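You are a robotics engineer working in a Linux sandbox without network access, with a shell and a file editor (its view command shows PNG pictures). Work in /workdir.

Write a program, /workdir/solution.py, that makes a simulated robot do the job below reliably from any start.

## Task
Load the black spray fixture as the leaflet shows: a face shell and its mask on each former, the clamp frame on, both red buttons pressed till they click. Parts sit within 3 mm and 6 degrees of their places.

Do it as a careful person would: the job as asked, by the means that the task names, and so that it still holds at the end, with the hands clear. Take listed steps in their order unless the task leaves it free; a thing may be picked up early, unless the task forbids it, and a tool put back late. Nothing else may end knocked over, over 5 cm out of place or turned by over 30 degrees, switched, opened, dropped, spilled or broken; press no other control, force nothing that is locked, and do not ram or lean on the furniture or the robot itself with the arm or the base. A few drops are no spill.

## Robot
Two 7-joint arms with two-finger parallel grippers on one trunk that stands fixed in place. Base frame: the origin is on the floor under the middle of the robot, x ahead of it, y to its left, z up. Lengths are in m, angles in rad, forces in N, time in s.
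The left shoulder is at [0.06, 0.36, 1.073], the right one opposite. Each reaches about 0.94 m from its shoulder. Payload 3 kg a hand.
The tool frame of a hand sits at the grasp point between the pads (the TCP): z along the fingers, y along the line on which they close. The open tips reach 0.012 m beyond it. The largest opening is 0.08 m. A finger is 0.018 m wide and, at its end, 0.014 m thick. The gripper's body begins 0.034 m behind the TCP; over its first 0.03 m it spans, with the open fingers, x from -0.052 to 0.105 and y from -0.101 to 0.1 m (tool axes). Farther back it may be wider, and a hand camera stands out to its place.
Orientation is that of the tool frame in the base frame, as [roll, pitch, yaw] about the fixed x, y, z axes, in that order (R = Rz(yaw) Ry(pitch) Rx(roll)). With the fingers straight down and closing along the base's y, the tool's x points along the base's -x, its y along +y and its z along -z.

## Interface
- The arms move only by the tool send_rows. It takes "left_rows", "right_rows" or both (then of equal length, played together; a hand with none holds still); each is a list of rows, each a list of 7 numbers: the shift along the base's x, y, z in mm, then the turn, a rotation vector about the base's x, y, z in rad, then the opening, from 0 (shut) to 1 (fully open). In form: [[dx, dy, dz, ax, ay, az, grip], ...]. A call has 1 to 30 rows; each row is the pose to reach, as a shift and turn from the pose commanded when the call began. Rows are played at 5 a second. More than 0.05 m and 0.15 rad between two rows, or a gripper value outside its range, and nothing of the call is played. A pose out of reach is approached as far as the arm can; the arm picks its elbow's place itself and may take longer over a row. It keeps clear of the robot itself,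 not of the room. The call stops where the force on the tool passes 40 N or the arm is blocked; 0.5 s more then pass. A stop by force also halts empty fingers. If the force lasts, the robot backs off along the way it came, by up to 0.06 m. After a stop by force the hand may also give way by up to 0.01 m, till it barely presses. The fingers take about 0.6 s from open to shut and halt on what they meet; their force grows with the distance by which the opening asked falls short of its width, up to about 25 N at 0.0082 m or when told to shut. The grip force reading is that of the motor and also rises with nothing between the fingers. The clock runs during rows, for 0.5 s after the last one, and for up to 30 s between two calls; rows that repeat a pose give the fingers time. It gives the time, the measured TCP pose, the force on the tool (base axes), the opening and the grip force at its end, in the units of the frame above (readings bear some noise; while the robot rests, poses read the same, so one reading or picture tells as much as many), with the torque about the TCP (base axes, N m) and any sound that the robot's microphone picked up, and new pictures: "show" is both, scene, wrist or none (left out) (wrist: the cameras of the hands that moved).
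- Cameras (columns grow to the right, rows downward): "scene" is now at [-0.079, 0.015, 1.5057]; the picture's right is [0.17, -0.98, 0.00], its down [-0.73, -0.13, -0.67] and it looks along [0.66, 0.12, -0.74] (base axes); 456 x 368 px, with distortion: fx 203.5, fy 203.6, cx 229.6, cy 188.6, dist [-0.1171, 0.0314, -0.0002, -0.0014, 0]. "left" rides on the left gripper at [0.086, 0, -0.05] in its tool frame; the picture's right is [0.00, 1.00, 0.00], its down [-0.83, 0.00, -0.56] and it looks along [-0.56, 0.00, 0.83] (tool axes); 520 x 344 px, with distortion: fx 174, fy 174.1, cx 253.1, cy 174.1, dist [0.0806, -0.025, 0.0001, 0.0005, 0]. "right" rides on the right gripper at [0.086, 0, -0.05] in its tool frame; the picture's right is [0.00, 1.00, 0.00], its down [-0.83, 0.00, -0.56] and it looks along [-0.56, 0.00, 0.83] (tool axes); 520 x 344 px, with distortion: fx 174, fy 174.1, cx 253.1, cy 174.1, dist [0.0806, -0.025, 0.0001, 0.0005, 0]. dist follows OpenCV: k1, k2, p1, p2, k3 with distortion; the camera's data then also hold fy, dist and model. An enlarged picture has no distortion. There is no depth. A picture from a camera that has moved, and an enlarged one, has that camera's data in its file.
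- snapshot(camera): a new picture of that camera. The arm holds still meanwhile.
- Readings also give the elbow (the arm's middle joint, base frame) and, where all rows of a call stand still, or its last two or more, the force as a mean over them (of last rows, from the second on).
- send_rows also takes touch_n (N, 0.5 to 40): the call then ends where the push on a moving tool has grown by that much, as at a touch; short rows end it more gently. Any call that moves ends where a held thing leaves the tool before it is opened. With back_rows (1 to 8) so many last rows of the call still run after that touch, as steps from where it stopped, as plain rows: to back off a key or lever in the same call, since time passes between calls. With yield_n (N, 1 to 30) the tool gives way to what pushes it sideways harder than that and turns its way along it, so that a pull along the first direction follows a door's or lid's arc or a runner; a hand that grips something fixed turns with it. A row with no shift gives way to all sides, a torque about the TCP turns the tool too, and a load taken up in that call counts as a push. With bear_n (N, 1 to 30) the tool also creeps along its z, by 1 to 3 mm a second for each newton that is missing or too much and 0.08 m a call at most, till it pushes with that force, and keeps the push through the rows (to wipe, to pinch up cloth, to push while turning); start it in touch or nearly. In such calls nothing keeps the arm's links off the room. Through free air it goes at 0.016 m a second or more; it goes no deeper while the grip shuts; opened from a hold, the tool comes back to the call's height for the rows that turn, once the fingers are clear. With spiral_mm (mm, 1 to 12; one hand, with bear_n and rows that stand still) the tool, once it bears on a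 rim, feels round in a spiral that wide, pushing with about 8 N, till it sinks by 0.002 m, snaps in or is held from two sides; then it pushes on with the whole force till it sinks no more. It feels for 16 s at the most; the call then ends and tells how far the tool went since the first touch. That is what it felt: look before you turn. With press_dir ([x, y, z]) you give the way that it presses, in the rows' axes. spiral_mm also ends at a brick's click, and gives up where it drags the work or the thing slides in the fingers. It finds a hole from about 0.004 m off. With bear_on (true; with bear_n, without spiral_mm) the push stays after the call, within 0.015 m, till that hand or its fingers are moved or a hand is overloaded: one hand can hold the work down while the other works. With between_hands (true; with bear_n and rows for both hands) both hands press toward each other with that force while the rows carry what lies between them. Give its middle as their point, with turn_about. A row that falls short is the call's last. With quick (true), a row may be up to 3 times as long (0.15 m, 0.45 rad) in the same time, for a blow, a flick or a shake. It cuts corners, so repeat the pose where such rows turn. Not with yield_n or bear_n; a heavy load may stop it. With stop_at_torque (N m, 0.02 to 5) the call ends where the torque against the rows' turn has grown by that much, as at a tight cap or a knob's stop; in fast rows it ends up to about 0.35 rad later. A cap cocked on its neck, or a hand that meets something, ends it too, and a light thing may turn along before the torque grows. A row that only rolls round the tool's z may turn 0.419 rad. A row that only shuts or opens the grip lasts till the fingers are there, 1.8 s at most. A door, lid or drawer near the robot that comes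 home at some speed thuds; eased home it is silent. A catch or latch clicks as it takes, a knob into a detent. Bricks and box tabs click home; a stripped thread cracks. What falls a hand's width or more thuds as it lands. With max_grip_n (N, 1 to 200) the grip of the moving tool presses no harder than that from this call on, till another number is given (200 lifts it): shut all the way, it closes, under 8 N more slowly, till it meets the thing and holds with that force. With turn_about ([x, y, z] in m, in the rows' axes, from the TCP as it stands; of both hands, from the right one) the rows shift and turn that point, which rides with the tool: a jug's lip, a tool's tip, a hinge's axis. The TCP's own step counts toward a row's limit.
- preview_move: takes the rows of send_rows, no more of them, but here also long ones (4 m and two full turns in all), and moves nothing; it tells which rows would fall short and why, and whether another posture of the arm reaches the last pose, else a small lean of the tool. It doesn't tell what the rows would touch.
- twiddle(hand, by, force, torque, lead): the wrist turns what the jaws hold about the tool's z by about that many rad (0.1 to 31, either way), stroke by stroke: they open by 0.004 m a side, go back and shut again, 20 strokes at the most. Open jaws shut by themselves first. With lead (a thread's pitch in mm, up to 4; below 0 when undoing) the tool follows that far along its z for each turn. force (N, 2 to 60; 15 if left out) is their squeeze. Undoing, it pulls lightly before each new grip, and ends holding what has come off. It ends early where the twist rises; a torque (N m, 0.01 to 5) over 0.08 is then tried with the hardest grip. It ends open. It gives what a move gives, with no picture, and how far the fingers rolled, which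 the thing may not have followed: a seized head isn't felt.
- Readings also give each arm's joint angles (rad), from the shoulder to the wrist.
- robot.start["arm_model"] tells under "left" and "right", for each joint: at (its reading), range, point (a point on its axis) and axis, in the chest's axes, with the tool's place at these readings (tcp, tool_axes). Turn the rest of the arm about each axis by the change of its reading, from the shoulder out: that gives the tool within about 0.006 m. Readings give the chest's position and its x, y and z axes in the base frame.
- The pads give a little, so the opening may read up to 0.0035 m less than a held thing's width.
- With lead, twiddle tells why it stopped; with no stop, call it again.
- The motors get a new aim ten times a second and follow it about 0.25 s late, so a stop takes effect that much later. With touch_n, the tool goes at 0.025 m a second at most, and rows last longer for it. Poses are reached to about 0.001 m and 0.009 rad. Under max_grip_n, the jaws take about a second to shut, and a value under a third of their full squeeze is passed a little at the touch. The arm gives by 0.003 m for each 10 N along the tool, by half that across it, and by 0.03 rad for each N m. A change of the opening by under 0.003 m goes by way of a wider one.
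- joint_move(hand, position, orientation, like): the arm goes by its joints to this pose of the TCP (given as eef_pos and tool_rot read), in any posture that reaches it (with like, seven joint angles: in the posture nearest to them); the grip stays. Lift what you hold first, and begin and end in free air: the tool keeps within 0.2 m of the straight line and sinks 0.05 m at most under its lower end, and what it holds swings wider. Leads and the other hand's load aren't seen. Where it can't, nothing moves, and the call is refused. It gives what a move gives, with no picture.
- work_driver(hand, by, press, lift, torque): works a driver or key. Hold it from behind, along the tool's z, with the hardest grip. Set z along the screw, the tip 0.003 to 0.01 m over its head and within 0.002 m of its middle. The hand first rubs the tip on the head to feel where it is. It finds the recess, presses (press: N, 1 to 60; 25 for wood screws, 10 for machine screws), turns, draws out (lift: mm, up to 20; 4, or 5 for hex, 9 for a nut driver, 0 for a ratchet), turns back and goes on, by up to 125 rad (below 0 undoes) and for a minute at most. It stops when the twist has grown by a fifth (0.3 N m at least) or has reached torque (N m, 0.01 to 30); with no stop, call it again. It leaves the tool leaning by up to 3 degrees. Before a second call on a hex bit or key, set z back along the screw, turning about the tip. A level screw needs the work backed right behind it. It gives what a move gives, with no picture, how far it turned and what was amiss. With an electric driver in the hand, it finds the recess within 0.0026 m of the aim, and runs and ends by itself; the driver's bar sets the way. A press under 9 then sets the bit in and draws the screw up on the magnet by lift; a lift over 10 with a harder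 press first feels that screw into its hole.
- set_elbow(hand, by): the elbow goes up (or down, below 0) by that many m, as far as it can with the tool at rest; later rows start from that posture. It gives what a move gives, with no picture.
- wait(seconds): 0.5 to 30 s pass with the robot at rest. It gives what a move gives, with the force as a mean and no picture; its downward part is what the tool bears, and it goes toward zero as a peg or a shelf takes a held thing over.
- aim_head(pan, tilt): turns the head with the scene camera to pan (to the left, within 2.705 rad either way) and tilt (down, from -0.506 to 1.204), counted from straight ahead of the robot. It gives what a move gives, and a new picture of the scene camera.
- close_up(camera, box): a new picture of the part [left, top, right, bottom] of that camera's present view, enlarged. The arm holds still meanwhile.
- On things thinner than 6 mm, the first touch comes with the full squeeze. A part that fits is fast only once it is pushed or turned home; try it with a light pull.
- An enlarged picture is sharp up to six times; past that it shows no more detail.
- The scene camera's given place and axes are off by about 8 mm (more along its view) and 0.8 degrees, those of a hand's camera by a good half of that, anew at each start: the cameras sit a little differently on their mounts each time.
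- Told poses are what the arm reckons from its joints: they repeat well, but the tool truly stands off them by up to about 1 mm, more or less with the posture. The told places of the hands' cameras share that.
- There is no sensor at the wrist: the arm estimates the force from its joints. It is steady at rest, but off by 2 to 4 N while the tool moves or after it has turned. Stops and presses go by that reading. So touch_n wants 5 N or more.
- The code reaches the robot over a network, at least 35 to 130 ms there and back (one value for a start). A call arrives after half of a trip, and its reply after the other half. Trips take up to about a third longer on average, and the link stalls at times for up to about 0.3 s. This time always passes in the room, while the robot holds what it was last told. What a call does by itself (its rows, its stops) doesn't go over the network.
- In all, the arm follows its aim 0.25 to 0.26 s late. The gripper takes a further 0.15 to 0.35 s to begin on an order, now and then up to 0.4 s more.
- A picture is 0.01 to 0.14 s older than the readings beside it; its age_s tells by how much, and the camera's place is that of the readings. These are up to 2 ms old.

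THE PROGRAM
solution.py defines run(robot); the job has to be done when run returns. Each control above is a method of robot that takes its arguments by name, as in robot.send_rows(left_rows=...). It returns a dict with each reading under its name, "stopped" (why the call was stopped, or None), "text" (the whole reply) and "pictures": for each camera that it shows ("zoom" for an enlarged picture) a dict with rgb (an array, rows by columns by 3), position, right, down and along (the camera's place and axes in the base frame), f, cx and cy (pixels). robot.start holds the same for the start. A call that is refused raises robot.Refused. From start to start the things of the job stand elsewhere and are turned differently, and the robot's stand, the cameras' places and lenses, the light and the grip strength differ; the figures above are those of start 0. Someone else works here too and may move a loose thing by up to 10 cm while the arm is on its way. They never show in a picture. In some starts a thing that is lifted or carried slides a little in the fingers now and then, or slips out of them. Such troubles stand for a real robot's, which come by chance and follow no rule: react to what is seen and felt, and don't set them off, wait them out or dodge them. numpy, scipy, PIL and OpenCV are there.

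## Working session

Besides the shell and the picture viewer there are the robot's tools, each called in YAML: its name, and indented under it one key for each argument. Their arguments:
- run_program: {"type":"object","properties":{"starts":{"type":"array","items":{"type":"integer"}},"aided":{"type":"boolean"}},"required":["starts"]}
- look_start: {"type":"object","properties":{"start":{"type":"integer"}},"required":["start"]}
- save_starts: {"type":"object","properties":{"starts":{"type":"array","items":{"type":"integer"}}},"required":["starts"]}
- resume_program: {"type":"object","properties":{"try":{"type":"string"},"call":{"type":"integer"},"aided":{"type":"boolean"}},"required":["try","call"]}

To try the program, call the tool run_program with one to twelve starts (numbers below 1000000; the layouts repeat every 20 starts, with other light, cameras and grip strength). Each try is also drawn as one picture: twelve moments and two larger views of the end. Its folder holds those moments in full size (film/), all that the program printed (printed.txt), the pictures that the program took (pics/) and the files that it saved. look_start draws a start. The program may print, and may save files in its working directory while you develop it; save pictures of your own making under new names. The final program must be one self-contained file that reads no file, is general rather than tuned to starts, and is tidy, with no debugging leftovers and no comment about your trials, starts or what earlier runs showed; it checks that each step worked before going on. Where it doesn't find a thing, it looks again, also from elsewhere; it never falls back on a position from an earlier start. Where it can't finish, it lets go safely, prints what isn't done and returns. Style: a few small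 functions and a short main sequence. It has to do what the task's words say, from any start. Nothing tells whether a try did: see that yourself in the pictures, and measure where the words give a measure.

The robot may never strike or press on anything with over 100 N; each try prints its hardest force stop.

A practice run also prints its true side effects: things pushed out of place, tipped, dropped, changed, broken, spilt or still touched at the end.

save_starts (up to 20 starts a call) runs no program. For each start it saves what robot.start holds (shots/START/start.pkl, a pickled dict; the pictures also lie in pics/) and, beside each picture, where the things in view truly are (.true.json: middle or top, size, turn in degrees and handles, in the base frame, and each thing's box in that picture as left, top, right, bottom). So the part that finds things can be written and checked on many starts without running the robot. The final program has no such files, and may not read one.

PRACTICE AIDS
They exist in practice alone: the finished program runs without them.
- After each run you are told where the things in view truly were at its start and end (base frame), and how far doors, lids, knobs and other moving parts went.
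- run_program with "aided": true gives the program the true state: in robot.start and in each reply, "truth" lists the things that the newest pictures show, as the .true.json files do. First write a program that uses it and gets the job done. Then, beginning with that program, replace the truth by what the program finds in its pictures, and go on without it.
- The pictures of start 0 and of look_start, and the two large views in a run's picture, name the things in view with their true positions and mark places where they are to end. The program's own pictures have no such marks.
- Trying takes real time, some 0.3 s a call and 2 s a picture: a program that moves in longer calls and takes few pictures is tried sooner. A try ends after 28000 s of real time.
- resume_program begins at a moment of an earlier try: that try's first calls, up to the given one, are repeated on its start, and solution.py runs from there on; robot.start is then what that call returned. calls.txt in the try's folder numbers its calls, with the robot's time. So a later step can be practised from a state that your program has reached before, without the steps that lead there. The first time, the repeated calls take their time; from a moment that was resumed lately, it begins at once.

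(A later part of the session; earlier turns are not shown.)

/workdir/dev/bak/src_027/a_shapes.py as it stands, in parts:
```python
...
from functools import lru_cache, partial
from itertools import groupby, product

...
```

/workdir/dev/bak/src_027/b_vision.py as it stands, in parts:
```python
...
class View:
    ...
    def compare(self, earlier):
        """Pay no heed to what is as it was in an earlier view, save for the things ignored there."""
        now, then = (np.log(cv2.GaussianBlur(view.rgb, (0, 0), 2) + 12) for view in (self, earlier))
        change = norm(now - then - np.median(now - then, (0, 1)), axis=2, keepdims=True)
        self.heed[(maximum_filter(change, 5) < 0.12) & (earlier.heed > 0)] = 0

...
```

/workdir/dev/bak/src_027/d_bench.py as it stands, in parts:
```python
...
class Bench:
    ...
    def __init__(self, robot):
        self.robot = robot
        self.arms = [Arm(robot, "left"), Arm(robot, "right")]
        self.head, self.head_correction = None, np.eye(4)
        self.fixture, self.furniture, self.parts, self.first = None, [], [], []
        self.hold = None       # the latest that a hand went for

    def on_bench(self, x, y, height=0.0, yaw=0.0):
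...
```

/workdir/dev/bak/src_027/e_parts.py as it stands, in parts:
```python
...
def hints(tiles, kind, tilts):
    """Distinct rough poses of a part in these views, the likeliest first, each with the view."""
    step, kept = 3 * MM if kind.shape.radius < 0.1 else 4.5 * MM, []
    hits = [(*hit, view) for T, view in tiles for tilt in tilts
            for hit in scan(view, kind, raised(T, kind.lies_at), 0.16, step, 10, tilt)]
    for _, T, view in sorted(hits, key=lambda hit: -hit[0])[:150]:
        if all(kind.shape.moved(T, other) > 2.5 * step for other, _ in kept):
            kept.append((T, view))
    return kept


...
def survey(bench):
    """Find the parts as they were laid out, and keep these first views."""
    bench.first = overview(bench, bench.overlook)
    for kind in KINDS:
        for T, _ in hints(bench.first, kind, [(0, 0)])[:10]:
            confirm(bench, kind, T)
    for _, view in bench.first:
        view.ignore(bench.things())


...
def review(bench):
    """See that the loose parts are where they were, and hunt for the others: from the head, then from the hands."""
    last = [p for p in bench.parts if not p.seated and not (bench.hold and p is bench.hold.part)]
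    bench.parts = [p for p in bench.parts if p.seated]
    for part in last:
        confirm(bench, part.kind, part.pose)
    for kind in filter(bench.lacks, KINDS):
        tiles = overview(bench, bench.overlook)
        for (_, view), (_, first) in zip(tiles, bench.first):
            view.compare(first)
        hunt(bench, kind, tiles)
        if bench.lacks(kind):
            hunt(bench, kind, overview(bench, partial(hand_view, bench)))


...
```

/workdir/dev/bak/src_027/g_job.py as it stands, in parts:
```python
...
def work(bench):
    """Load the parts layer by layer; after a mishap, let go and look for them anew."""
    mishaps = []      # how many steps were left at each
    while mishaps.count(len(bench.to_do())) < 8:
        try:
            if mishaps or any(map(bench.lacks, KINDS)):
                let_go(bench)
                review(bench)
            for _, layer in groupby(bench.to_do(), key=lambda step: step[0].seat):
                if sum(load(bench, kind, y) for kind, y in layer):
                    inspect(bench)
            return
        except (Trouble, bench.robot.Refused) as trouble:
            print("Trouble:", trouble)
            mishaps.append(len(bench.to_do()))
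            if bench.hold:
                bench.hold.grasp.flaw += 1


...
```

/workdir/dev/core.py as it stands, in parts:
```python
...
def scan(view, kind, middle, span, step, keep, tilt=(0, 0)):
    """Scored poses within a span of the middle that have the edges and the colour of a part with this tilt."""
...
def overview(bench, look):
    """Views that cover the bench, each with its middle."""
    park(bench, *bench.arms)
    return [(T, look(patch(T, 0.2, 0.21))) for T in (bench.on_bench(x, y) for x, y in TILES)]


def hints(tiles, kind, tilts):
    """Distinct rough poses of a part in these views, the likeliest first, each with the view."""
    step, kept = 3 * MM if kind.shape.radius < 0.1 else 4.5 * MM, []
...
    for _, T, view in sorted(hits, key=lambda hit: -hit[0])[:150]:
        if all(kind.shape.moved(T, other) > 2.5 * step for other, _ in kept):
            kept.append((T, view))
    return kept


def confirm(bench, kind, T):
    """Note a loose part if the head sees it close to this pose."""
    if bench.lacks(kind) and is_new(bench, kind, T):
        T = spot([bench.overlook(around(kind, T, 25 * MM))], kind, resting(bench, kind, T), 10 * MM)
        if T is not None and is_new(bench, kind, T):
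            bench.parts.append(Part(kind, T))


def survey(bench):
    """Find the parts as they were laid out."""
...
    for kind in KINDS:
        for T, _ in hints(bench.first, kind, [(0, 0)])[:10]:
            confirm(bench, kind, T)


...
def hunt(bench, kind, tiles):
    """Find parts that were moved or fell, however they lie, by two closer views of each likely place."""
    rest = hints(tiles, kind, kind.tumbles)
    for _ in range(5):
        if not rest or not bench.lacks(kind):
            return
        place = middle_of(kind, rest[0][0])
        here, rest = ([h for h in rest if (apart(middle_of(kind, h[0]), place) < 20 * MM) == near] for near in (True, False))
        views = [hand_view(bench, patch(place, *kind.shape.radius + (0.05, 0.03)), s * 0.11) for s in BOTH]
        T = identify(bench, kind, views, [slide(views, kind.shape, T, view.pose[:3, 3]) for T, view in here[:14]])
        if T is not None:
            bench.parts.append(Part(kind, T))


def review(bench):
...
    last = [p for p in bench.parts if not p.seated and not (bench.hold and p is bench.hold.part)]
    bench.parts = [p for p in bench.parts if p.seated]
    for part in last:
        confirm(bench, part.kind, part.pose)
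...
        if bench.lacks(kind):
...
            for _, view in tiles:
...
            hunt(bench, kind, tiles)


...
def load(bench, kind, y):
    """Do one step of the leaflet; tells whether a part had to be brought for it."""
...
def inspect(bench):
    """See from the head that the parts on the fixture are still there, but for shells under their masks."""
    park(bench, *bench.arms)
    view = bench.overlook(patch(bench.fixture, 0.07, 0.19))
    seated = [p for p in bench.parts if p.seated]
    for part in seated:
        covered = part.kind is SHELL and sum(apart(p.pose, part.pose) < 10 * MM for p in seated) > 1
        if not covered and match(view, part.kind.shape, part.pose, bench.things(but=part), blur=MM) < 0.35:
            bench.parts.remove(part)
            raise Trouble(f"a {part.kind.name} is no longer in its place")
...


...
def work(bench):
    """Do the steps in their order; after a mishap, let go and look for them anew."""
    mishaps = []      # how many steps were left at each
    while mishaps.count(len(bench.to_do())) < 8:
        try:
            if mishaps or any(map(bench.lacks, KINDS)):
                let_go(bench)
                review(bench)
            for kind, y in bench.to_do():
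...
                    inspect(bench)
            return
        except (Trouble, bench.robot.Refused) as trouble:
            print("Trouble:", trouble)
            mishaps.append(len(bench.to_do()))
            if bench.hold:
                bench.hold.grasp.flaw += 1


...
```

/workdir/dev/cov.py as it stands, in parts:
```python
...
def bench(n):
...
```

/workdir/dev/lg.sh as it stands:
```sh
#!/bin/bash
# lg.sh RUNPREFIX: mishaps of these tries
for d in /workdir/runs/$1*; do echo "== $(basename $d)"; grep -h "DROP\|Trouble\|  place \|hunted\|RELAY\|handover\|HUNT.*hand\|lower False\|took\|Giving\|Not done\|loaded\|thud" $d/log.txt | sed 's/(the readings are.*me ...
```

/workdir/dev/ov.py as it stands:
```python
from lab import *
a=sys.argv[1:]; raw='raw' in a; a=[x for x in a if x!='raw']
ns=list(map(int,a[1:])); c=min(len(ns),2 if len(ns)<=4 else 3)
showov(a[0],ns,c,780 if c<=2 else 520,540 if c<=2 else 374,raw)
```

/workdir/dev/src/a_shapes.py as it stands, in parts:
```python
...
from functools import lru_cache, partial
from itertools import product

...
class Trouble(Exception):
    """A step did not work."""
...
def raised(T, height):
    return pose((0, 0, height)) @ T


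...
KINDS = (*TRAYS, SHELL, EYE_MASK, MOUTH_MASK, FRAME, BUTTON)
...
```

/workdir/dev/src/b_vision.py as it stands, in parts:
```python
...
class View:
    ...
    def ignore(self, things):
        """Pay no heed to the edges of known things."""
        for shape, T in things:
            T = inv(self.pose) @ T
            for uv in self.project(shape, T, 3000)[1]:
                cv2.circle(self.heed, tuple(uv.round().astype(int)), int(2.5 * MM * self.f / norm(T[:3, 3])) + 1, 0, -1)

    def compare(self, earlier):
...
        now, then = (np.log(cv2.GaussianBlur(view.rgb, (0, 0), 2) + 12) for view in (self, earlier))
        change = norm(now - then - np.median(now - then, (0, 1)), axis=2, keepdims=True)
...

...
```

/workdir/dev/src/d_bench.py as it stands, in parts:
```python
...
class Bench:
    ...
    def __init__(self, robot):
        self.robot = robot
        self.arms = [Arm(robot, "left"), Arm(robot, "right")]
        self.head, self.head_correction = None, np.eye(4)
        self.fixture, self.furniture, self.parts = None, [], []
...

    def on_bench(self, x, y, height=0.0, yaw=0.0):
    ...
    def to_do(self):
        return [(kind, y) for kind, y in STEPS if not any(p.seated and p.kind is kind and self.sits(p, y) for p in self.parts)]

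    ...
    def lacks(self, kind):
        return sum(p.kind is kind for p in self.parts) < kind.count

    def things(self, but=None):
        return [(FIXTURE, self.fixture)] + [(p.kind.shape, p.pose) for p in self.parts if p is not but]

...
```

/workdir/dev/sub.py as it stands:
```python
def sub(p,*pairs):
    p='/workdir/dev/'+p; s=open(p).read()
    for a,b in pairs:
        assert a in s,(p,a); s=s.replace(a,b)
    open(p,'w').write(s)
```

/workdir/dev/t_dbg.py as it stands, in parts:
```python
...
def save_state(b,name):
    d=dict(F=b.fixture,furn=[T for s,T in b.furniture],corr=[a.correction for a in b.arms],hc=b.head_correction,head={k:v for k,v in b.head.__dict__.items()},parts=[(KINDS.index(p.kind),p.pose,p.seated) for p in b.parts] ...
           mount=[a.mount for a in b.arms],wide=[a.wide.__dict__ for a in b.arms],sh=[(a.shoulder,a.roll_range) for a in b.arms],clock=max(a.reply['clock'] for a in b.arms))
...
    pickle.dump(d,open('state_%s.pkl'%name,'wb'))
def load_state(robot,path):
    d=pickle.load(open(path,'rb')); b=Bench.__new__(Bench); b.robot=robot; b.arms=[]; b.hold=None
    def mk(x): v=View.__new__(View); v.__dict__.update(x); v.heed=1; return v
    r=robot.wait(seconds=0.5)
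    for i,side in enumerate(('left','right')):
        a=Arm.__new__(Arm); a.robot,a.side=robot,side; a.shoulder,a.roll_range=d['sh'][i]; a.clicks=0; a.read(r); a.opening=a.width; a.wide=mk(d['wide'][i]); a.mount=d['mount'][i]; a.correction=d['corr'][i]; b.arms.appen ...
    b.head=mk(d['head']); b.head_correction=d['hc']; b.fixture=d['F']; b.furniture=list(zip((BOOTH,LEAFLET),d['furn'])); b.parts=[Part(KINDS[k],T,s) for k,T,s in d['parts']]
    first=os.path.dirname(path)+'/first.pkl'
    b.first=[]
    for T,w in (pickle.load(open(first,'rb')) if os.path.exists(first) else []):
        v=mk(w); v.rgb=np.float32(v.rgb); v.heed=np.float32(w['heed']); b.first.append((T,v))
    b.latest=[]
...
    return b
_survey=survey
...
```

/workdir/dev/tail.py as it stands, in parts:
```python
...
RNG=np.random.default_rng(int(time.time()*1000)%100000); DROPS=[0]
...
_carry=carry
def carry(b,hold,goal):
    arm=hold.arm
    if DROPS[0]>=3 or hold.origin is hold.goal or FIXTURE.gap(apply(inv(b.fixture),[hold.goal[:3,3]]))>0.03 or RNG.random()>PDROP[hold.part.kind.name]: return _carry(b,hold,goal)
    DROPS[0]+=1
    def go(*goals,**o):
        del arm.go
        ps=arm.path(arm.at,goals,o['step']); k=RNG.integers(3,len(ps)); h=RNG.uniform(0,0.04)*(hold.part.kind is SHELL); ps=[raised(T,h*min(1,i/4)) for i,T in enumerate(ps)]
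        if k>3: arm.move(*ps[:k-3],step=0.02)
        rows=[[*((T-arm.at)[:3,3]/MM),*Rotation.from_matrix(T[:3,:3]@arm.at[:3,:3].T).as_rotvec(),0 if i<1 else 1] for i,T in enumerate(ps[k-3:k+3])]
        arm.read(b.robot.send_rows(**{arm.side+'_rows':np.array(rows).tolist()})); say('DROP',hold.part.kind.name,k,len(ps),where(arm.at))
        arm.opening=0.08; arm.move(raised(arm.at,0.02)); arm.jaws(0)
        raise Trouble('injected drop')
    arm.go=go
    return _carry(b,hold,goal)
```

```bash
cd /workdir/dev; grep -n "over\[0, 3\]" src/e_parts.py; python3 - <<'E'
from sub import sub
sub('src/b_vision.py',
('''        """Pay no heed to what is as it was in an earlier view, save for the things ignored there."""''','''        """Pay no heed to what is as it was in an earlier view."""'''),
('''        self.heed[(maximum_filter(change, 5) < 0.12) & (earlier.heed > 0)] = 0''','''        self.heed[maximum_filter(change, 5) < 0.12] = 0'''))
sub('src/d_bench.py',
('''        self.fixture, self.furniture, self.parts, self.first = None, [], [], []
        self.hold = None       # the latest that a hand went for
''','''        self.fixture, self.furniture, self.parts = None, [], []
        self.first = self.latest = ()      # overviews: at the start, and after the last step that worked
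        self.hold = None                   # the latest that a hand went for
'''))
sub('src/e_parts.py',
('''    hits = [(*hit, view) for T, view in tiles for tilt in tilts
            for hit in scan(view, kind, raised(T, kind.lies_at), 0.16, step, 10, tilt)]
''','''    hits = [(score * (1 - 0.3 * np.sin(norm(tilt))), T, view)       # on its side, a part shows few edges
            for middle, view in tiles if view.heed.sum() > 100 for tilt in tilts
            for score, T in scan(view, kind, raised(middle, kind.lies_at), 0.16, step, 10, tilt)]
'''),
('''    """Find the parts as they were laid out, and keep these first views."""
    bench.first = overview(bench, bench.overlook)
''','''    """Find the parts as they were laid out."""
    bench.first = bench.latest = overview(bench, bench.overlook)
'''),
('''            confirm(bench, kind, T)
    for _, view in bench.first:
        view.ignore(bench.things())
''','''            confirm(bench, kind, T)
'''),
('''    for _, view in tiles:
        view.ignore(bench.things())
    rest = hints''','''    rest = hints'''),
('''    """See that the loose parts are where they were, and hunt for the others: from the head, then from the hands."""''',
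'''    """See that the loose parts are where they were, and hunt for the others: in what has changed
    since the last step, then since the start, then in all that the hands' cameras show."""'''),
('''    for kind in filter(bench.lacks, KINDS):
        tiles = overview(bench, bench.overlook)
        for (_, view), (_, first) in zip(tiles, bench.first):
            view.compare(first)
        hunt(bench, kind, tiles)
        if bench.lacks(kind):
            hunt(bench, kind, overview(bench, partial(hand_view, bench)))
''','''    for kind, earlier in product(KINDS, (bench.latest, bench.first, ())):
        if bench.lacks(kind):
            tiles = overview(bench, bench.overlook if earlier else partial(hand_view, bench))
            for (_, view), (_, then) in zip(tiles, earlier):
                view.compare(then)
            for _, view in tiles:
                view.ignore([] if earlier is bench.latest else bench.things())
            hunt(bench, kind, tiles)
'''))
sub('src/g_job.py',
('''            raise Trouble(f"a {part.kind.name} is no longer in its place")
''','''            raise Trouble(f"a {part.kind.name} is no longer in its place")
    bench.latest = overview(bench, bench.overlook)
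'''),
('''    """Load the parts layer by layer; after''','''    """Do the steps in their order; after'''),
('''            for _, layer in groupby(bench.to_do(), key=lambda step: step[0].seat):
                if sum(load(bench, kind, y) for kind, y in layer):
''','''            for kind, y in bench.to_do():
                if load(bench, kind, y):
'''))
sub('src/a_shapes.py',('from itertools import groupby, product','from itertools import product'))
sub('t_dbg.py',('''        v=mk(w); v.rgb=np.float32(v.rgb); v.heed=np.float32(w['heed']); b.first.append((T,v))
''','''        v=mk(w); v.rgb=np.float32(v.rgb); v.heed=np.float32(w['heed']); b.first.append((T,v))
    b.latest=[]
    for T,w in d.get('latest',()):
        v=mk(w); v.rgb=np.float32(v.rgb); b.latest.append((T,v))
'''),
('''    pickle.dump(d,open('state_%s.pkl'%name,'wb'))''','''    if str(name)[0]=='t': d['latest']=[(T,dict(v.__dict__,rgb=np.uint8(v.rgb),heed=1)) for T,v in b.latest]
    pickle.dump(d,open('state_%s.pkl'%name,'wb'))'''))
sub('t_drop.py',("PDROP={'face shell':0.35,'brass eye mask':0.2,'steel mouth mask':0.2,'clamp frame':0.4,'red button':0.3}","PDROP={'face shell':0.1,'brass eye mask':0.3,'steel mouth mask':0.4,'clamp frame':0.6,'red button':0.4}"),("DROPS[0]>=3","DROPS[0]>=3"))
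E
cat t_dbg.py quiet.py t_drop.py > tail.py; ./build.sh tail.py; grep -n "def inspect" -A12 core.py
```

```text
78:    over[0, 3] = max(over[0, 3], arm.shoulder[0] + 0.32)
1223:def inspect(bench):
1224-    """See from the head that the parts on the fixture are still there, but for shells under their masks."""
1225-    park(bench, *bench.arms)
1226-    view = bench.overlook(patch(bench.fixture, 0.07, 0.19))
1227-    seated = [p for p in bench.parts if p.seated]
1228-    for part in seated:
1229-        covered = part.kind is SHELL and sum(apart(p.pose, part.pose) < 10 * MM for p in seated) > 1
1230-        if not covered and match(view, part.kind.shape, part.pose, bench.things(but=part), blur=MM) < 0.35:
1231-            bench.parts.remove(part)
1232-            raise Trouble(f"a {part.kind.name} is no longer in its place")
1233-    bench.latest = overview(bench, bench.overlook)
1234-
1235-
```

run_program:
  starts: [44,54,58,57,37,55]

```text
start 44: the program ran to its end; ended at 856 s after 503 calls; force stops 0; side effects: none; picture: runs/029_start44/film.png
truly, at the start (base frame, m): white face shell middle [0.509, -0.161, 0.762], turned -78.0 degrees; brass eye mask middle [0.613, 0.398, 0.765], turned -87.0 degrees; white face shell middle [0.509, -0.229, 0.762], turned -105.0 degrees; brass eye mask middle [0.732, 0.481, 0.765], turned -92.0 degrees; white face shell middle [0.591, -0.161, 0.762], turned -98.0 degrees; steel mouth mask middle [0.598, 0.515, 0.765], turned -86.0 degrees; white face shell middle [0.591, -0.229, 0.762], turned -70.0 degrees; steel mouth mask middle [0.747, 0.393, 0.765], turned -88.0 degrees; blue clamp frame middle [0.697, 0.125, 0.769], turned -91.0 degrees; red clamp button middle [0.696, -0.231, 0.761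], turned 137.0 degrees; red clamp button middle [0.692, -0.077, 0.761], turned -128.0 degrees; tray of face shells middle [0.551, -0.195, 0.757], turned -90.0 degrees; steel paint mask with 9 windows middle [0.4, 0.2, 0.76], turned -104.0 degrees; wooden rest middle [0.697, 0.125, 0.756], turned -91.0 degrees
truly, at the end (base frame, m): white face shell middle [0.589, 0.066, 0.77], turned -91.0 degrees; brass eye mask middle [0.59, 0.202, 0.777], turned -90.0 degrees; white face shell middle [0.589, 0.202, 0.77], turned -91.0 degrees; brass eye mask middle [0.59, 0.134, 0.777], turned -90.0 degrees; white face shell middle [0.589, -0.002, 0.77], turned -90.0 degrees; steel mouth mask middle [0.59, -0.002, 0.777], turned -90.0 degrees; white face shell middle [0.589, 0.134, 0.77], turned -90.0 degrees; steel mouth mask middle [0.59, 0.066, 0.777], turned -90.0 degrees; blue clamp frame middle [0.59, 0.1, 0.788], turned 90.0 degrees; red clamp button middle [0.59, -0.052, 0.806], turned 132.0 degrees; red clamp button middle [0.59, 0.252, 0.806], turned -133.0 degrees; red stop button of the right fume booth middle [0.508, 0.598, 0.985], slid to -0.0 (shut 0.0, open 0.004); green start button of the right fume booth middle [0.508, 0.604, 0.898], slid to -0.0 (shut 0.0, open 0.004); steel paint mask with 15 windows middle [0.41, 0.45, 0.761], turned -84.0 degrees; fan speed knob of the right fume booth middle [0.505, 0.598, 0.82], turned to 0.0 degrees (shut 0.0, open 120.0); small red tray middle [0.368, 0.71, 0.764], turned -86.0 degrees
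truly, parts that move: red stop button of the right fume booth slides from 0 (shut) to 4 (open) mm: -0 at the start, -0 to -0 on the way, -0 at the end; green start button of the right fume booth slides from 0 (shut) to 4 (open) mm: -0 at the start, -0 to -0 on the way, -0 at the end; fan speed knob of the right fume booth turns from 0 (shut) to 120 (open) degrees: 0 at the start, 0 to 0 on the way, 0 at the end
Trouble: injected drop
Trouble: injected drop
Trouble: injected drop
The fixture is loaded.

start 54: the program ran to its end; ended at 1176 s after 801 calls; force stops 1, the hardest at 52 N; side effects: none; picture: runs/029_start54/film.png
truly, at the start (base frame, m): white face shell middle [0.36, -0.15, 0.762], turned -124.0 degrees; brass eye mask middle [0.494, 0.401, 0.765], turned -86.0 degrees; white face shell middle [0.376, -0.231, 0.762], turned -97.0 degrees; brass eye mask middle [0.61, 0.487, 0.765], turned -91.0 degrees; white face shell middle [0.448, -0.152, 0.762], turned -90.0 degrees; steel mouth mask middle [0.492, 0.485, 0.765], turned -92.0 degrees; white face shell middle [0.486, -0.228, 0.762], turned -172.0 degrees; steel mouth mask middle [0.613, 0.387, 0.765], turned 82.0 degrees; blue clamp frame middle [0.622, 0.147, 0.769], turned -98.0 degrees; red clamp button middle [0.649, -0.159, 0.761], turned 160.0 degrees; red clamp button middle [0.556, -0.172, 0.761], turned 89.0 degrees; tray of face shells middle [0.413, -0.191, 0.757], turned -82.0 degrees; wooden rest middle [0.622, 0.147, 0.756], turned -98.0 degrees; steel paint mask with 9 windows middle [0.3, 0.2, 0.76], turned -104.0 degrees; masking leaflet middle [0.847, 0.055, 0.883], turned -81.0 degrees
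truly, at the end (base frame, m): white face shell middle [0.489, 0.134, 0.77], turned -90.0 degrees; brass eye mask middle [0.49, 0.202, 0.777], turned -90.0 degrees; white face shell middle [0.489, 0.202, 0.77], turned -90.0 degrees; brass eye mask middle [0.49, 0.134, 0.777], turned -90.0 degrees; white face shell middle [0.489, 0.066, 0.77], turned -90.0 degrees; steel mouth mask middle [0.49, -0.002, 0.777], turned -90.0 degrees; white face shell middle [0.489, -0.002, 0.77], turned -90.0 degrees; steel mouth mask middle [0.49, 0.066, 0.777], turned -90.0 degrees; blue clamp frame middle [0.49, 0.1, 0.788], turned 90.0 degrees; red clamp button middle [0.49, 0.252, 0.806], turned 141.0 degrees; red clamp button middle [0.483, 0.168, 0.79], turned 92.0 degrees; red stop button of the right fume booth middle [0.408, 0.598, 0.985], slid to -0.0 (shut 0.0, open 0.004); green start button of the right fume booth middle [0.408, 0.604, 0.898], slid to -0.0 (shut 0.0, open 0.004); fan speed knob of the right fume booth middle [0.405, 0.598, 0.82], turned to 0.0 degrees (shut 0.0, open 120.0); steel paint mask with 15 windows middle [0.31, 0.45, 0.761], turned -84.0 degrees; tray of face masks middle [0.552, 0.444, 0.757], turned -89.0 degrees
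truly, parts that move: red stop button of the right fume booth slides from 0 (shut) to 4 (open) mm: -0 at the start, -0 to -0 on the way, -0 at the end; green start button of the right fume booth slides from 0 (shut) to 4 (open) mm: -0 at the start, -0 to -0 on the way, -0 at the end; fan speed knob of the right fume booth turns from 0 (shut) to 120 (open) degrees: 0 at the start, 0 to 0 on the way, 0 at the end
Trouble: injected drop
Trouble: injected drop
Trouble: no red button was found
Trouble: no red button was found
Trouble: no red button was found
Trouble: no red button was found
Trouble: no red button was found
Trouble: a red button is not where it was
Trouble: no red button was found
Trouble: no red button was found
Not done: red button

start 58: the program ran to its end; ended at 695 s after 440 calls; force stops 0; side effects: none; picture: runs/029_start58/film.png
truly, at the start (base frame, m): white face shell middle [0.458, -0.146, 0.762], turned -78.0 degrees; brass eye mask middle [0.555, 0.404, 0.765], turned -90.0 degrees; white face shell middle [0.458, -0.214, 0.762], turned -105.0 degrees; brass eye mask middle [0.677, 0.482, 0.765], turned -95.0 degrees; white face shell middle [0.54, -0.146, 0.762], turned -98.0 degrees; steel mouth mask middle [0.559, 0.488, 0.765], turned -96.0 degrees; white face shell middle [0.54, -0.214, 0.762], turned -70.0 degrees; steel mouth mask middle [0.673, 0.398, 0.765], turned -91.0 degrees; blue clamp frame middle [0.674, 0.153, 0.769], turned -89.0 degrees; red clamp button middle [0.647, -0.26, 0.761], turned 131.0 degrees; red clamp button middle [0.715, -0.063, 0.761], turned 158.0 degrees; wooden rest middle [0.674, 0.153, 0.756], turned -89.0 degrees; masking leaflet middle [0.871, -0.003, 0.883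], turned -85.0 degrees; tray of face shells middle [0.5, -0.18, 0.757], turned -90.0 degrees; steel paint mask with 9 windows middle [0.35, 0.2, 0.76], turned -104.0 degrees
truly, at the end (base frame, m): white face shell middle [0.539, 0.066, 0.77], turned -90.0 degrees; brass eye mask middle [0.54, 0.202, 0.777], turned -90.0 degrees; white face shell middle [0.539, 0.134, 0.77], turned -90.0 degrees; brass eye mask middle [0.54, 0.134, 0.777], turned -90.0 degrees; white face shell middle [0.539, -0.002, 0.77], turned -90.0 degrees; steel mouth mask middle [0.54, -0.002, 0.777], turned -90.0 degrees; white face shell middle [0.539, 0.202, 0.77], turned -90.0 degrees; steel mouth mask middle [0.54, 0.066, 0.777], turned -90.0 degrees; blue clamp frame middle [0.54, 0.1, 0.788], turned -90.0 degrees; red clamp button middle [0.54, 0.252, 0.806], turned 131.0 degrees; red clamp button middle [0.54, -0.052, 0.806], turned 159.0 degrees; red stop button of the right fume booth middle [0.458, 0.598, 0.985], slid to -0.0 (shut 0.0, open 0.004); green start button of the right fume booth middle [0.458, 0.604, 0.898], slid to -0.0 (shut 0.0, open 0.004); fan speed knob of the right fume booth middle [0.455, 0.598, 0.82], turned to 0.0 degrees (shut 0.0, open 120.0); steel paint mask with 15 windows middle [0.36, 0.45, 0.761], turned -84.0 degrees; small red tray middle [0.318, 0.71, 0.764], turned -86.0 degrees
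truly, parts that move: red stop button of the right fume booth slides from 0 (shut) to 4 (open) mm: -0 at the start, -0 to -0 on the way, -0 at the end; green start button of the right fume booth slides from 0 (shut) to 4 (open) mm: -0 at the start, -0 to -0 on the way, -0 at the end; fan speed knob of the right fume booth turns from 0 (shut) to 120 (open) degrees: 0 at the start, 0 to 0 on the way, 0 at the end
Trouble: injected drop
Trouble: injected drop
The fixture is loaded.

start 57: the program ran to its end; ended at 952 s after 541 calls; force stops 0; side effects: none; picture: runs/029_start57/film.png
truly, at the start (base frame, m): white face shell middle [0.475, -0.165, 0.762], turned -1.0 degrees; brass eye mask middle [0.623, 0.358, 0.765], turned -82.0 degrees; white face shell middle [0.458, -0.232, 0.762], turned -105.0 degrees; brass eye mask middle [0.734, 0.452, 0.765], turned -87.0 degrees; white face shell middle [0.54, -0.163, 0.762], turned -98.0 degrees; steel mouth mask middle [0.616, 0.442, 0.765], turned -88.0 degrees; white face shell middle [0.54, -0.232, 0.762], turned -70.0 degrees; steel mouth mask middle [0.741, 0.368, 0.765], turned -83.0 degrees; blue clamp frame middle [0.744, 0.089, 0.769], turned -89.0 degrees; red clamp button middle [0.632, -0.204, 0.761], turned 64.0 degrees; red clamp button middle [0.628, -0.085, 0.761], turned -44.0 degrees; tray of face shells middle [0.5, -0.198, 0.757], turned -90.0 degrees; steel paint mask with 9 windows middle [0.4, 0.2, 0.76], turned -104.0 degrees; wooden rest middle [0.744, 0.089, 0.756], turned -89.0 degrees
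truly, at the end (base frame, m): white face shell middle [0.589, 0.202, 0.77], turned -90.0 degrees; brass eye mask middle [0.59, 0.134, 0.777], turned -90.0 degrees; white face shell middle [0.589, 0.066, 0.77], turned -91.0 degrees; brass eye mask middle [0.59, 0.202, 0.777], turned -90.0 degrees; white face shell middle [0.589, -0.002, 0.77], turned -91.0 degrees; steel mouth mask middle [0.59, 0.066, 0.777], turned -90.0 degrees; white face shell middle [0.589, 0.134, 0.77], turned -91.0 degrees; steel mouth mask middle [0.59, -0.002, 0.777], turned -90.0 degrees; blue clamp frame middle [0.59, 0.1, 0.788], turned -90.0 degrees; red clamp button middle [0.59, -0.052, 0.806], turned 62.0 degrees; red clamp button middle [0.59, 0.252, 0.808], turned 45.0 degrees; red stop button of the right fume booth middle [0.508, 0.598, 0.985], slid to -0.0 (shut 0.0, open 0.004); green start button of the right fume booth middle [0.508, 0.604, 0.898], slid to -0.0 (shut 0.0, open 0.004); steel paint mask with 15 windows middle [0.41, 0.45, 0.761], turned -84.0 degrees; fan speed knob of the right fume booth middle [0.505, 0.598, 0.82], turned to 0.0 degrees (shut 0.0, open 120.0); small red tray middle [0.368, 0.71, 0.764], turned -86.0 degrees
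truly, parts that move: red stop button of the right fume booth slides from 0 (shut) to 4 (open) mm: -0 at the start, -0 to -0 on the way, -0 at the end; green start button of the right fume booth slides from 0 (shut) to 4 (open) mm: -0 at the start, -0 to -0 on the way, -0 at the end; fan speed knob of the right fume booth turns from 0 (shut) to 120 (open) degrees: 0 at the start, 0 to 0 on the way, 0 at the end
Trouble: injected drop
Trouble: injected drop
Trouble: injected drop
The fixture is loaded.

start 37: the program ran to its end; ended at 708 s after 452 calls; force stops 0; side effects: none; picture: runs/029_start37/film.png
truly, at the start (base frame, m): white face shell middle [0.475, -0.165, 0.762], turned -1.0 degrees; brass eye mask middle [0.623, 0.358, 0.765], turned -82.0 degrees; white face shell middle [0.458, -0.232, 0.762], turned -105.0 degrees; brass eye mask middle [0.734, 0.452, 0.765], turned -87.0 degrees; white face shell middle [0.54, -0.163, 0.762], turned -98.0 degrees; steel mouth mask middle [0.616, 0.442, 0.765], turned -88.0 degrees; white face shell middle [0.54, -0.232, 0.762], turned -70.0 degrees; steel mouth mask middle [0.741, 0.368, 0.765], turned -83.0 degrees; blue clamp frame middle [0.744, 0.089, 0.769], turned -89.0 degrees; red clamp button middle [0.632, -0.204, 0.761], turned 64.0 degrees; red clamp button middle [0.628, -0.085, 0.761], turned -44.0 degrees; tray of face shells middle [0.5, -0.198, 0.757], turned -90.0 degrees; steel paint mask with 9 windows middle [0.4, 0.2, 0.76], turned -104.0 degrees; wooden rest middle [0.744, 0.089, 0.756], turned -89.0 degrees; tray of face masks middle [0.679, 0.405, 0.757], turned -85.0 degrees
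truly, at the end (base frame, m): white face shell middle [0.589, 0.202, 0.77], turned -90.0 degrees; brass eye mask middle [0.59, 0.202, 0.777], turned -90.0 degrees; white face shell middle [0.589, 0.066, 0.77], turned -90.0 degrees; brass eye mask middle [0.59, 0.134, 0.777], turned -90.0 degrees; white face shell middle [0.589, -0.002, 0.77], turned -90.0 degrees; steel mouth mask middle [0.59, 0.066, 0.777], turned -90.0 degrees; white face shell middle [0.59, 0.134, 0.77], turned -90.0 degrees; steel mouth mask middle [0.59, -0.002, 0.777], turned -90.0 degrees; blue clamp frame middle [0.59, 0.1, 0.788], turned -90.0 degrees; red clamp button middle [0.59, -0.052, 0.806], turned 62.0 degrees; red clamp button middle [0.59, 0.252, 0.806], turned 45.0 degrees; red stop button of the right fume booth middle [0.508, 0.598, 0.985], slid to -0.0 (shut 0.0, open 0.004); green start button of the right fume booth middle [0.508, 0.604, 0.898], slid to -0.0 (shut 0.0, open 0.004); steel paint mask with 15 windows middle [0.41, 0.45, 0.761], turned -84.0 degrees; fan speed knob of the right fume booth middle [0.505, 0.598, 0.82], turned to 0.0 degrees (shut 0.0, open 120.0); small red tray middle [0.368, 0.71, 0.764], turned -86.0 degrees
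truly, parts that move: red stop button of the right fume booth slides from 0 (shut) to 4 (open) mm: -0 at the start, -0 to -0 on the way, -0 at the end; green start button of the right fume booth slides from 0 (shut) to 4 (open) mm: -0 at the start, -0 to -0 on the way, -0 at the end; fan speed knob of the right fume booth turns from 0 (shut) to 120 (open) degrees: 0 at the start, 0 to 0 on the way, 0 at the end
Trouble: injected drop
Trouble: injected drop
The fixture is loaded.

start 55: the program ran to its end; ended at 714 s after 453 calls; force stops 0; side effects: none; picture: runs/029_start55/film.png
truly, at the start (base frame, m): white face shell middle [0.516, -0.156, 0.762], turned -71.0 degrees; brass eye mask middle [0.608, 0.349, 0.765], turned -87.0 degrees; white face shell middle [0.524, -0.223, 0.762], turned -98.0 degrees; brass eye mask middle [0.726, 0.433, 0.765], turned -92.0 degrees; white face shell middle [0.597, -0.146, 0.762], turned -91.0 degrees; steel mouth mask middle [0.608, 0.433, 0.765], turned -93.0 degrees; white face shell middle [0.605, -0.214, 0.762], turned -63.0 degrees; steel mouth mask middle [0.726, 0.349, 0.765], turned -88.0 degrees; blue clamp frame middle [0.72, 0.109, 0.769], turned -99.0 degrees; red clamp button middle [0.752, -0.116, 0.761], turned 112.0 degrees; red clamp button middle [0.757, -0.181, 0.761], turned -124.0 degrees; steel paint mask with 9 windows middle [0.4, 0.2, 0.76], turned -104.0 degrees; tray of face shells middle [0.561, -0.185, 0.757], turned -83.0 degrees; wooden rest middle [0.72, 0.109, 0.756], turned -99.0 degrees; tray of face masks middle [0.667, 0.391, 0.757], turned -90.0 degrees; red stop button of the right fume booth middle [0.508, 0.598, 0.985], slid to -0.0 (shut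 0.0, open 0.004)
truly, at the end (base frame, m): white face shell middle [0.589, 0.066, 0.77], turned -90.0 degrees; brass eye mask middle [0.59, 0.202, 0.777], turned -90.0 degrees; white face shell middle [0.589, 0.202, 0.77], turned -90.0 degrees; brass eye mask middle [0.59, 0.134, 0.777], turned -90.0 degrees; white face shell middle [0.589, -0.002, 0.77], turned -90.0 degrees; steel mouth mask middle [0.59, -0.002, 0.777], turned -90.0 degrees; white face shell middle [0.589, 0.134, 0.77], turned -90.0 degrees; steel mouth mask middle [0.59, 0.066, 0.777], turned -90.0 degrees; blue clamp frame middle [0.59, 0.1, 0.788], turned -90.0 degrees; red clamp button middle [0.59, -0.052, 0.808], turned 114.0 degrees; red clamp button middle [0.59, 0.252, 0.806], turned -119.0 degrees; red stop button of the right fume booth middle [0.508, 0.598, 0.985], slid to -0.0 (shut 0.0, open 0.004); green start button of the right fume booth middle [0.508, 0.604, 0.898], slid to -0.0 (shut 0.0, open 0.004); fan speed knob of the right fume booth middle [0.505, 0.598, 0.82], turned to 0.0 degrees (shut 0.0, open 120.0); steel paint mask with 15 windows middle [0.41, 0.45, 0.761], turned -84.0 degrees; small red tray middle [0.368, 0.71, 0.764], turned -86.0 degrees
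truly, parts that move: red stop button of the right fume booth slides from 0 (shut) to 4 (open) mm: -0 at the start, -0 to -0 on the way, -0 at the end; green start button of the right fume booth slides from 0 (shut) to 4 (open) mm: -0 at the start, -0 to -0 on the way, -0 at the end; fan speed knob of the right fume booth turns from 0 (shut) to 120 (open) degrees: 0 at the start, 0 to 0 on the way, 0 at the end
Trouble: injected drop
Trouble: injected drop
The fixture is loaded.
```

```bash
cd /workdir/dev; ./lg.sh 029 30
```

```text
== 029_start37
 538 DROP steel mouth mask 13 33 (0.6715 0.2224 0.8165 y-86 t0.3)
 540 Trouble: injected drop
 686 [62, 63]   place  (0.6947 0.2560 0.7507 y9 t0.2) 0.71 0.68 middle [694.71 256.05 761.74] 19 s
 686 RELAY
 841 DROP clamp frame 6 17 (0.6336 0.0945 0.8133 y-90 t0.0)
 844 Trouble: injected drop
 912 [85, 86]   place  (0.7018 0.0919 0.7569 y-0 t10.6) 0.86 0.85 middle [700.47  91.88 763.77] 6 s
1075 The fixture is loaded.
== 029_start44
 278 DROP face shell 11 26 (0.5586 -0.0426 0.8672 y27 t0.4)
 280 Trouble: injected drop
 378 [42, 43]   place  (0.5136 -0.0763 0.7703 y180 t177.6) 0.89 0.95 middle [513.7  -75.12 761.82] 13 s
 378 RELAY
 441 [46, 47]   handover fit [-1.0 0.2 -0.6|0.2 1.8 1.9] 0.68 [0.81, 0.59]
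 728 DROP steel mouth mask 26 31 (0.5896 0.0463 0.8201 y-90 t0.2)
 731 Trouble: injected drop
 901 [82, 83]   place  (0.6065 0.1228 0.7785 y-4 t29.8) 0.78 0.81 middle [608.17 117.65 788.06] 24 s
1046 DROP clamp frame 13 15 (0.5896 0.0996 0.8308 y-90 t0.4)
1048 Trouble: injected drop
1103 [108, 109]   place  (0.5982 0.1027 0.8041 y-0 t31.3) 0.77 0.79 middle [601.84 102.71 810.11] 6 s
1238 The fixture is loaded.
== 029_start54
 321 DROP face shell 16 25 (0.4952 -0.0474 0.8389 y6 t0.4)
 322 Trouble: injected drop
 409 [46, 47]   place  (0.5054 -0.0863 0.7712 y-15 t151.0) 0.87 0.85 middle [504.44 -82.41 763.62] 12 s
 409 RELAY
 466 [50, 51]   handover fit [0.4 -3.1 -2.5|-1.2 -0.3 1.5] 0.64 [0.75, 0.67]
 869   choose took 5 s
 899 DROP red button 28 36 (0.4995 0.1961 0.8201 y-1 t2.7)
 901 Trouble: injected drop
 937 [98, 99]   place NONE (0.4924 0.1677 0.7818 y-90 t28.6) 0.37 0.35 middle [487.17 167.66 791.42] 6 s
 965 [106, 107]   place NONE (0.4844 0.1733 0.7926 y-0 t0.0) 0.26 0.15 middle [484.39 173.34 803.64] 4 s
1005 HUNT red button hand
1020 [114, 115]   place NONE (0.6490 -0.1518 0.7477 y-90 t28.6) 0.45 0.09 middle [ 643.69 -151.79  757.34] 0 s
1075 Trouble: no red button was found
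1099 [135, 136]   place NONE (0.4844 0.1733 0.7926 y-0 t0.0) 0.28 0.16 middle [484.39 173.34 803.64] 3 s
1129 HUNT red button hand
1131 Trouble: no red button was found
1158 [157, 158]   place NONE (0.4815 0.1594 0.8065 y180 t90.0) 0.33 0.38 middle [481.52 170.35 806.55] 0 s
1187 HUNT red button hand
1190 Trouble: no red button was found
1222 [179, 180]   place NONE (0.4871 0.1628 0.7914 y180 t90.0) 0.43 0.34 middle [487.1  173.79 791.39] 4 s
1255 HUNT red button hand
1258 Trouble: no red button was found
1294 [201, 202]   place NONE (0.4846 0.1621 0.7945 y180 t90.0) 0.49 0.35 middle [484.64 173.09 794.46] 4 s
1327 HUNT red button hand
1330 Trouble: no red button was found
1354 [217, 218]   place NONE (0.5022 0.2772 0.7726 y-0 t90.0) 0.27 0.15 middle [502.2  266.2  772.62] 0 s
1375 [225, 226]   place  (0.4957 0.1678 0.7881 y-144 t88.0) 0.70 0.63 middle [484.67 167.67 788.45] 4 s
1375 RELAY
1398 Trouble: a red button is not where it was
1426 [243, 244]   place NONE (0.4815 0.1594 0.8065 y180 t90.0) 0.35 0.37 middle [481.52 170.35 806.55] 0 s
== 029_start55
 465 DROP steel mouth mask 10 33 (0.6007 0.2854 0.8170 y-93 t0.3)
 467 Trouble: injected drop
 584 [58, 59]   place  (0.6040 0.3489 0.7542 y-3 t0.7) 0.75 0.84 middle [604.   349.05 765.21] 27 s
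 736 DROP clamp frame 10 28 (0.6641 0.1055 0.8133 y6 t0.4)
 737 Trouble: injected drop
 818 [84, 85]   place  (0.6929 0.1050 0.7721 y131 t7.8) 0.76 0.79 middle [693.9  105.   778.99] 7 s
 896 RELAY
1037 The fixture is loaded.
== 029_start57
 238 DROP face shell 29 34 (0.5964 0.1314 0.8219 y21 t0.3)
 240 Trouble: injected drop
 322 [39, 40]   place  (0.5790 0.1035 0.7840 y-107 t161.7) 0.91 0.94 middle [580.43 105.12 775.74] 12 s
 322 RELAY
 342   choose took 4 s
 389 [43, 44]   handover fit [-0.6 -0.2 -0.7|-2.2 1.2 0.4] 0.65 [0.77, 0.58]
 533 DROP face shell 9 20 (0.5763 -0.0734 0.8409 y18 t0.2)
 535 Trouble: injected drop
 641 [71, 72]   place  (0.5579 -0.0959 0.7701 y-13 t156.4) 0.90 0.88 middle [556.47 -93.08 762.14] 9 s
 641 RELAY
 720 [75, 76]   handover fit [1.6 -3.7 -1.1|-0.2 1.4 -2.2] 0.67 [0.84, 0.61]
 862 DROP brass eye mask 5 19 (0.6112 0.3294 0.8170 y-85 t0.3)
 863 Trouble: injected drop
 991 [97, 98]   place  (0.6217 0.3433 0.7533 y7 t0.5) 0.84 0.85 middle [621.65 343.43 764.25] 19 s
1309 The fixture is loaded.
== 029_start58
 467 DROP steel mouth mask 5 33 (0.6471 0.3516 0.7998 y-91 t0.1)
 469 Trouble: injected drop
 581 [58, 59]   place  (0.6684 0.3851 0.7534 y-2 t0.6) 0.86 0.82 middle [668.41 385.16 764.38] 23 s
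 735 DROP clamp frame 8 17 (0.5884 0.1204 0.8269 y-89 t0.3)
 737 Trouble: injected drop
 819 [85, 86]   place  (0.6220 0.1350 0.7608 y1 t0.6) 0.84 0.81 middle [622.03 134.97 767.8 ] 6 s
 902   choose took 3 s
1014 The fixture is loaded.
```

```bash
cd /workdir/dev; grep -n "STOP" ../runs/029_start54/log.txt | cut -c1-220; grep -n "DROP red" -B8 -A30 ../runs/029_start54/log.txt | cut -c1-200 | head -70
```

```text
31: 236    move left STOP stopped in row 3 (left hand): touch miss [0.1 0.0 2.2|-0.1 0.1 0.0] F [-0.9  0.2 -0.1] w42.6 
74: 503    move right STOP stopped in row 11 (right hand): touch miss [0.2 0.7 6.1|-0.1 -0.1 0.0] F [-1.4  0.6  1.3] w42.2 
100: 630    move left STOP stopped in row 9 (left hand): touch miss [0.3 -0.1 1.4|-0.1 0.1 0.1] F [-0.3 -1.  -1.9] w67.6 
142: 900    move left STOP stopped in row 1 (left hand): the force on the tool passed its limit at 52 N (the readings are from after the stop); the commanded pose is now the measured one miss [-0.7 2.5 -17.4|-0.1 -0.1 -0
170:1063    move right STOP stopped in row 13 (right hand): touch miss [0.3 -0.3 12.2|-0.1 0.3 0.0] F [ 0.4  0.  -0.2] w0.0 ['heard: snap']
133- 850 [84, 85] spot clamp frame (0.4906 0.0996 0.7807 y-0 t0.1) d[-0.1 -0.1 0.0|-0.0 0.1 0.0] m0.74
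134- 864 INSPECT [86] brass 0.74 brass 0.74 steel 0.68 steel 0.69 clamp 0.81
135- 864 LOAD 11 red button 152 clock 584.9
136- 869   choose took 5 s
137- 878 [87] spot red button (0.5572 -0.1726 0.7497 y1 t0.0) d[1.6 1.1 0.1|-0.0 -0.0 1.2] m0.96
138- 884 [88] spot red button (0.5570 -0.1729 0.7497 y2 t0.0) d[-0.3 -0.4 0.1|-0.0 0.0 0.5] m0.93
139- 885 grip red button left grasp [0.0 0.0 18.0|0.0 0.0 0.0] at (0.5570 -0.1729 0.7497 y2 t0.0)
140- 888   width 23.2 clock 603.8
141: 899 DROP red button 28 36 (0.4995 0.1961 0.8201 y-1 t2.7)
142- 900    move left STOP stopped in row 1 (left hand): the force on the tool passed its limit at 52 N (the readings are from after the stop); the commanded pose is now the measured one miss [-0.7 2.
143- 901 Trouble: injected drop
144- 901 LETGO clock 614.5 ['(0.4992 0.1980 0.8221 y-1 t2.8)', '(0.3306 -0.4791 1.1225 y0 t0.1)']
145- 912 [89] spot tray (0.5522 0.4441 0.7497 y1 t0.4) d[0.4 1.1 0.0|0.3 -0.2 0.2] m0.88
146- 913 [90] spot tray (0.4134 -0.1913 0.7496 y8 t0.2) d[-0.3 1.0 -0.0|0.1 -0.2 -0.0] m0.86
147- 914 [91] spot red button (0.6497 -0.1587 0.7496 y-4 t0.0) d[-1.3 -0.8 -0.0|0.0 0.0 -1.5] m0.87
148- 918 HUNT red button head
149- 920   tiles [92, 93, 94, 95, 96, 97]
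150- 937 [98, 99]   place NONE (0.4924 0.1677 0.7818 y-90 t28.6) 0.37 0.35 middle [487.17 167.66 791.42] 6 s
151- 948 HUNT red button head
152- 951   tiles [100, 101, 102, 103, 104, 105]
153- 965 [106, 107]   place NONE (0.4844 0.1733 0.7926 y-0 t0.0) 0.26 0.15 middle [484.39 173.34 803.64] 4 s
154-1005 HUNT red button hand
155-1008   tiles [108, 109, 110, 111, 112, 113]
156-1020 [114, 115]   place NONE (0.6490 -0.1518 0.7477 y-90 t28.6) 0.45 0.09 middle [ 643.69 -151.79  757.34] 0 s
157-1020 LOAD 12 red button 152 clock 708.4
158-1027 [116] spot red button (0.6492 -0.1589 0.7496 y-4 t0.1) d[-0.5 -0.2 -0.0|-0.1 -0.1 -0.7] m0.94
159-1030 [117] spot red button (0.6489 -0.1584 0.7496 y-6 t0.1) d[-0.4 0.5 -0.1|-0.0 -0.1 -1.5] m0.87
160-1031 grip red button right grasp [0.0 0.0 18.0|0.0 0.0 22.5] at (0.6489 -0.1584 0.7496 y-6 t0.1)
161-1034   width 22.8 clock 722.3
162-1045 [118]   meas shift [0.9 0.1 0.5|0.1 -0.0 0.0] part-goal [0.3 0.5 17.9|0.1 -0.2 0.0] m 0.65/0.65
163-1048   before lower [0.1 0.5 13.2|-0.1 0.2 0.0]
164-1051   lower True [0.3 -0.0 -0.2|-0.1 0.2 -0.4] F [-0.6  0.4  3.3]
165-1056 [119] spot red button (0.4904 0.2522 0.7962 y-22 t0.0) d[-0.5 0.3 0.1|0.0 0.0 0.3] m0.89
166-1057    move right ok miss [-0.1 0.2 0.2|0.0 -0.0 0.0] F [0.2 1.4 0.2] w0.0 
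167-1058    move right ok miss [-0.1 -0.1 -0.4|-0.1 -0.2 -0.0] F [-0.4  1.9 -0.1] w0.0 
168-1059    move right ok miss [0.5 0.8 0.8|-0.0 -0.2 -0.0] F [-0.6 -0.6 -0.3] w0.0 
169-1060    move right ok miss [-0.1 -0.3 -0.7|-0.1 0.3 0.0] F [0.3 0.2 0.5] w0.0 
170-1063    move right STOP stopped in row 13 (right hand): touch miss [0.3 -0.3 12.2|-0.1 0.3 0.0] F [ 0.4  0.  -0.2] w0.0 ['heard: snap']
171-1064    move right ok miss [-0.7 0.1 -0.4|-0.1 -0.2 -0.0] F [ 0.  -0.4 -0.6] w0.0 
```

```bash
cd /workdir/dev; python3 ov.py 029_start54 98 99 179 180 225 226; grep -n "\[225" -A8 ../runs/029_start54/log.txt | cut -c1-200
```

```text
231:1375 [225, 226]   place  (0.4957 0.1678 0.7881 y-144 t88.0) 0.70 0.63 middle [484.67 167.67 788.45] 4 s
232-1375 LOAD 18 red button -152 clock 1027.2
233-1375 RELAY
234-1391 [227] spot red button (0.4957 0.1677 0.7896 y-145 t88.2) d[-1.2 1.0 -0.0|-0.0 0.2 -0.4] m0.66
235-1398 [228] spot red button NONE (0.4957 0.1677 0.7896 y-145 t88.2)
236-1398 Trouble: a red button is not where it was
237-1398 LETGO clock 1048.7 ['(0.4721 0.1608 0.8242 y-1 t22.8)', '(0.3293 -0.4798 1.1230 y-0 t0.2)']
238-1406 [229] spot tray (0.5522 0.4442 0.7497 y1 t0.4) d[0.0 0.0 0.0|0.3 -0.2 0.0] m0.87
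239-1407 [230] spot tray (0.4134 -0.1914 0.7496 y8 t0.2) d[0.0 0.0 -0.0|0.1 -0.2 0.0] m0.85
```

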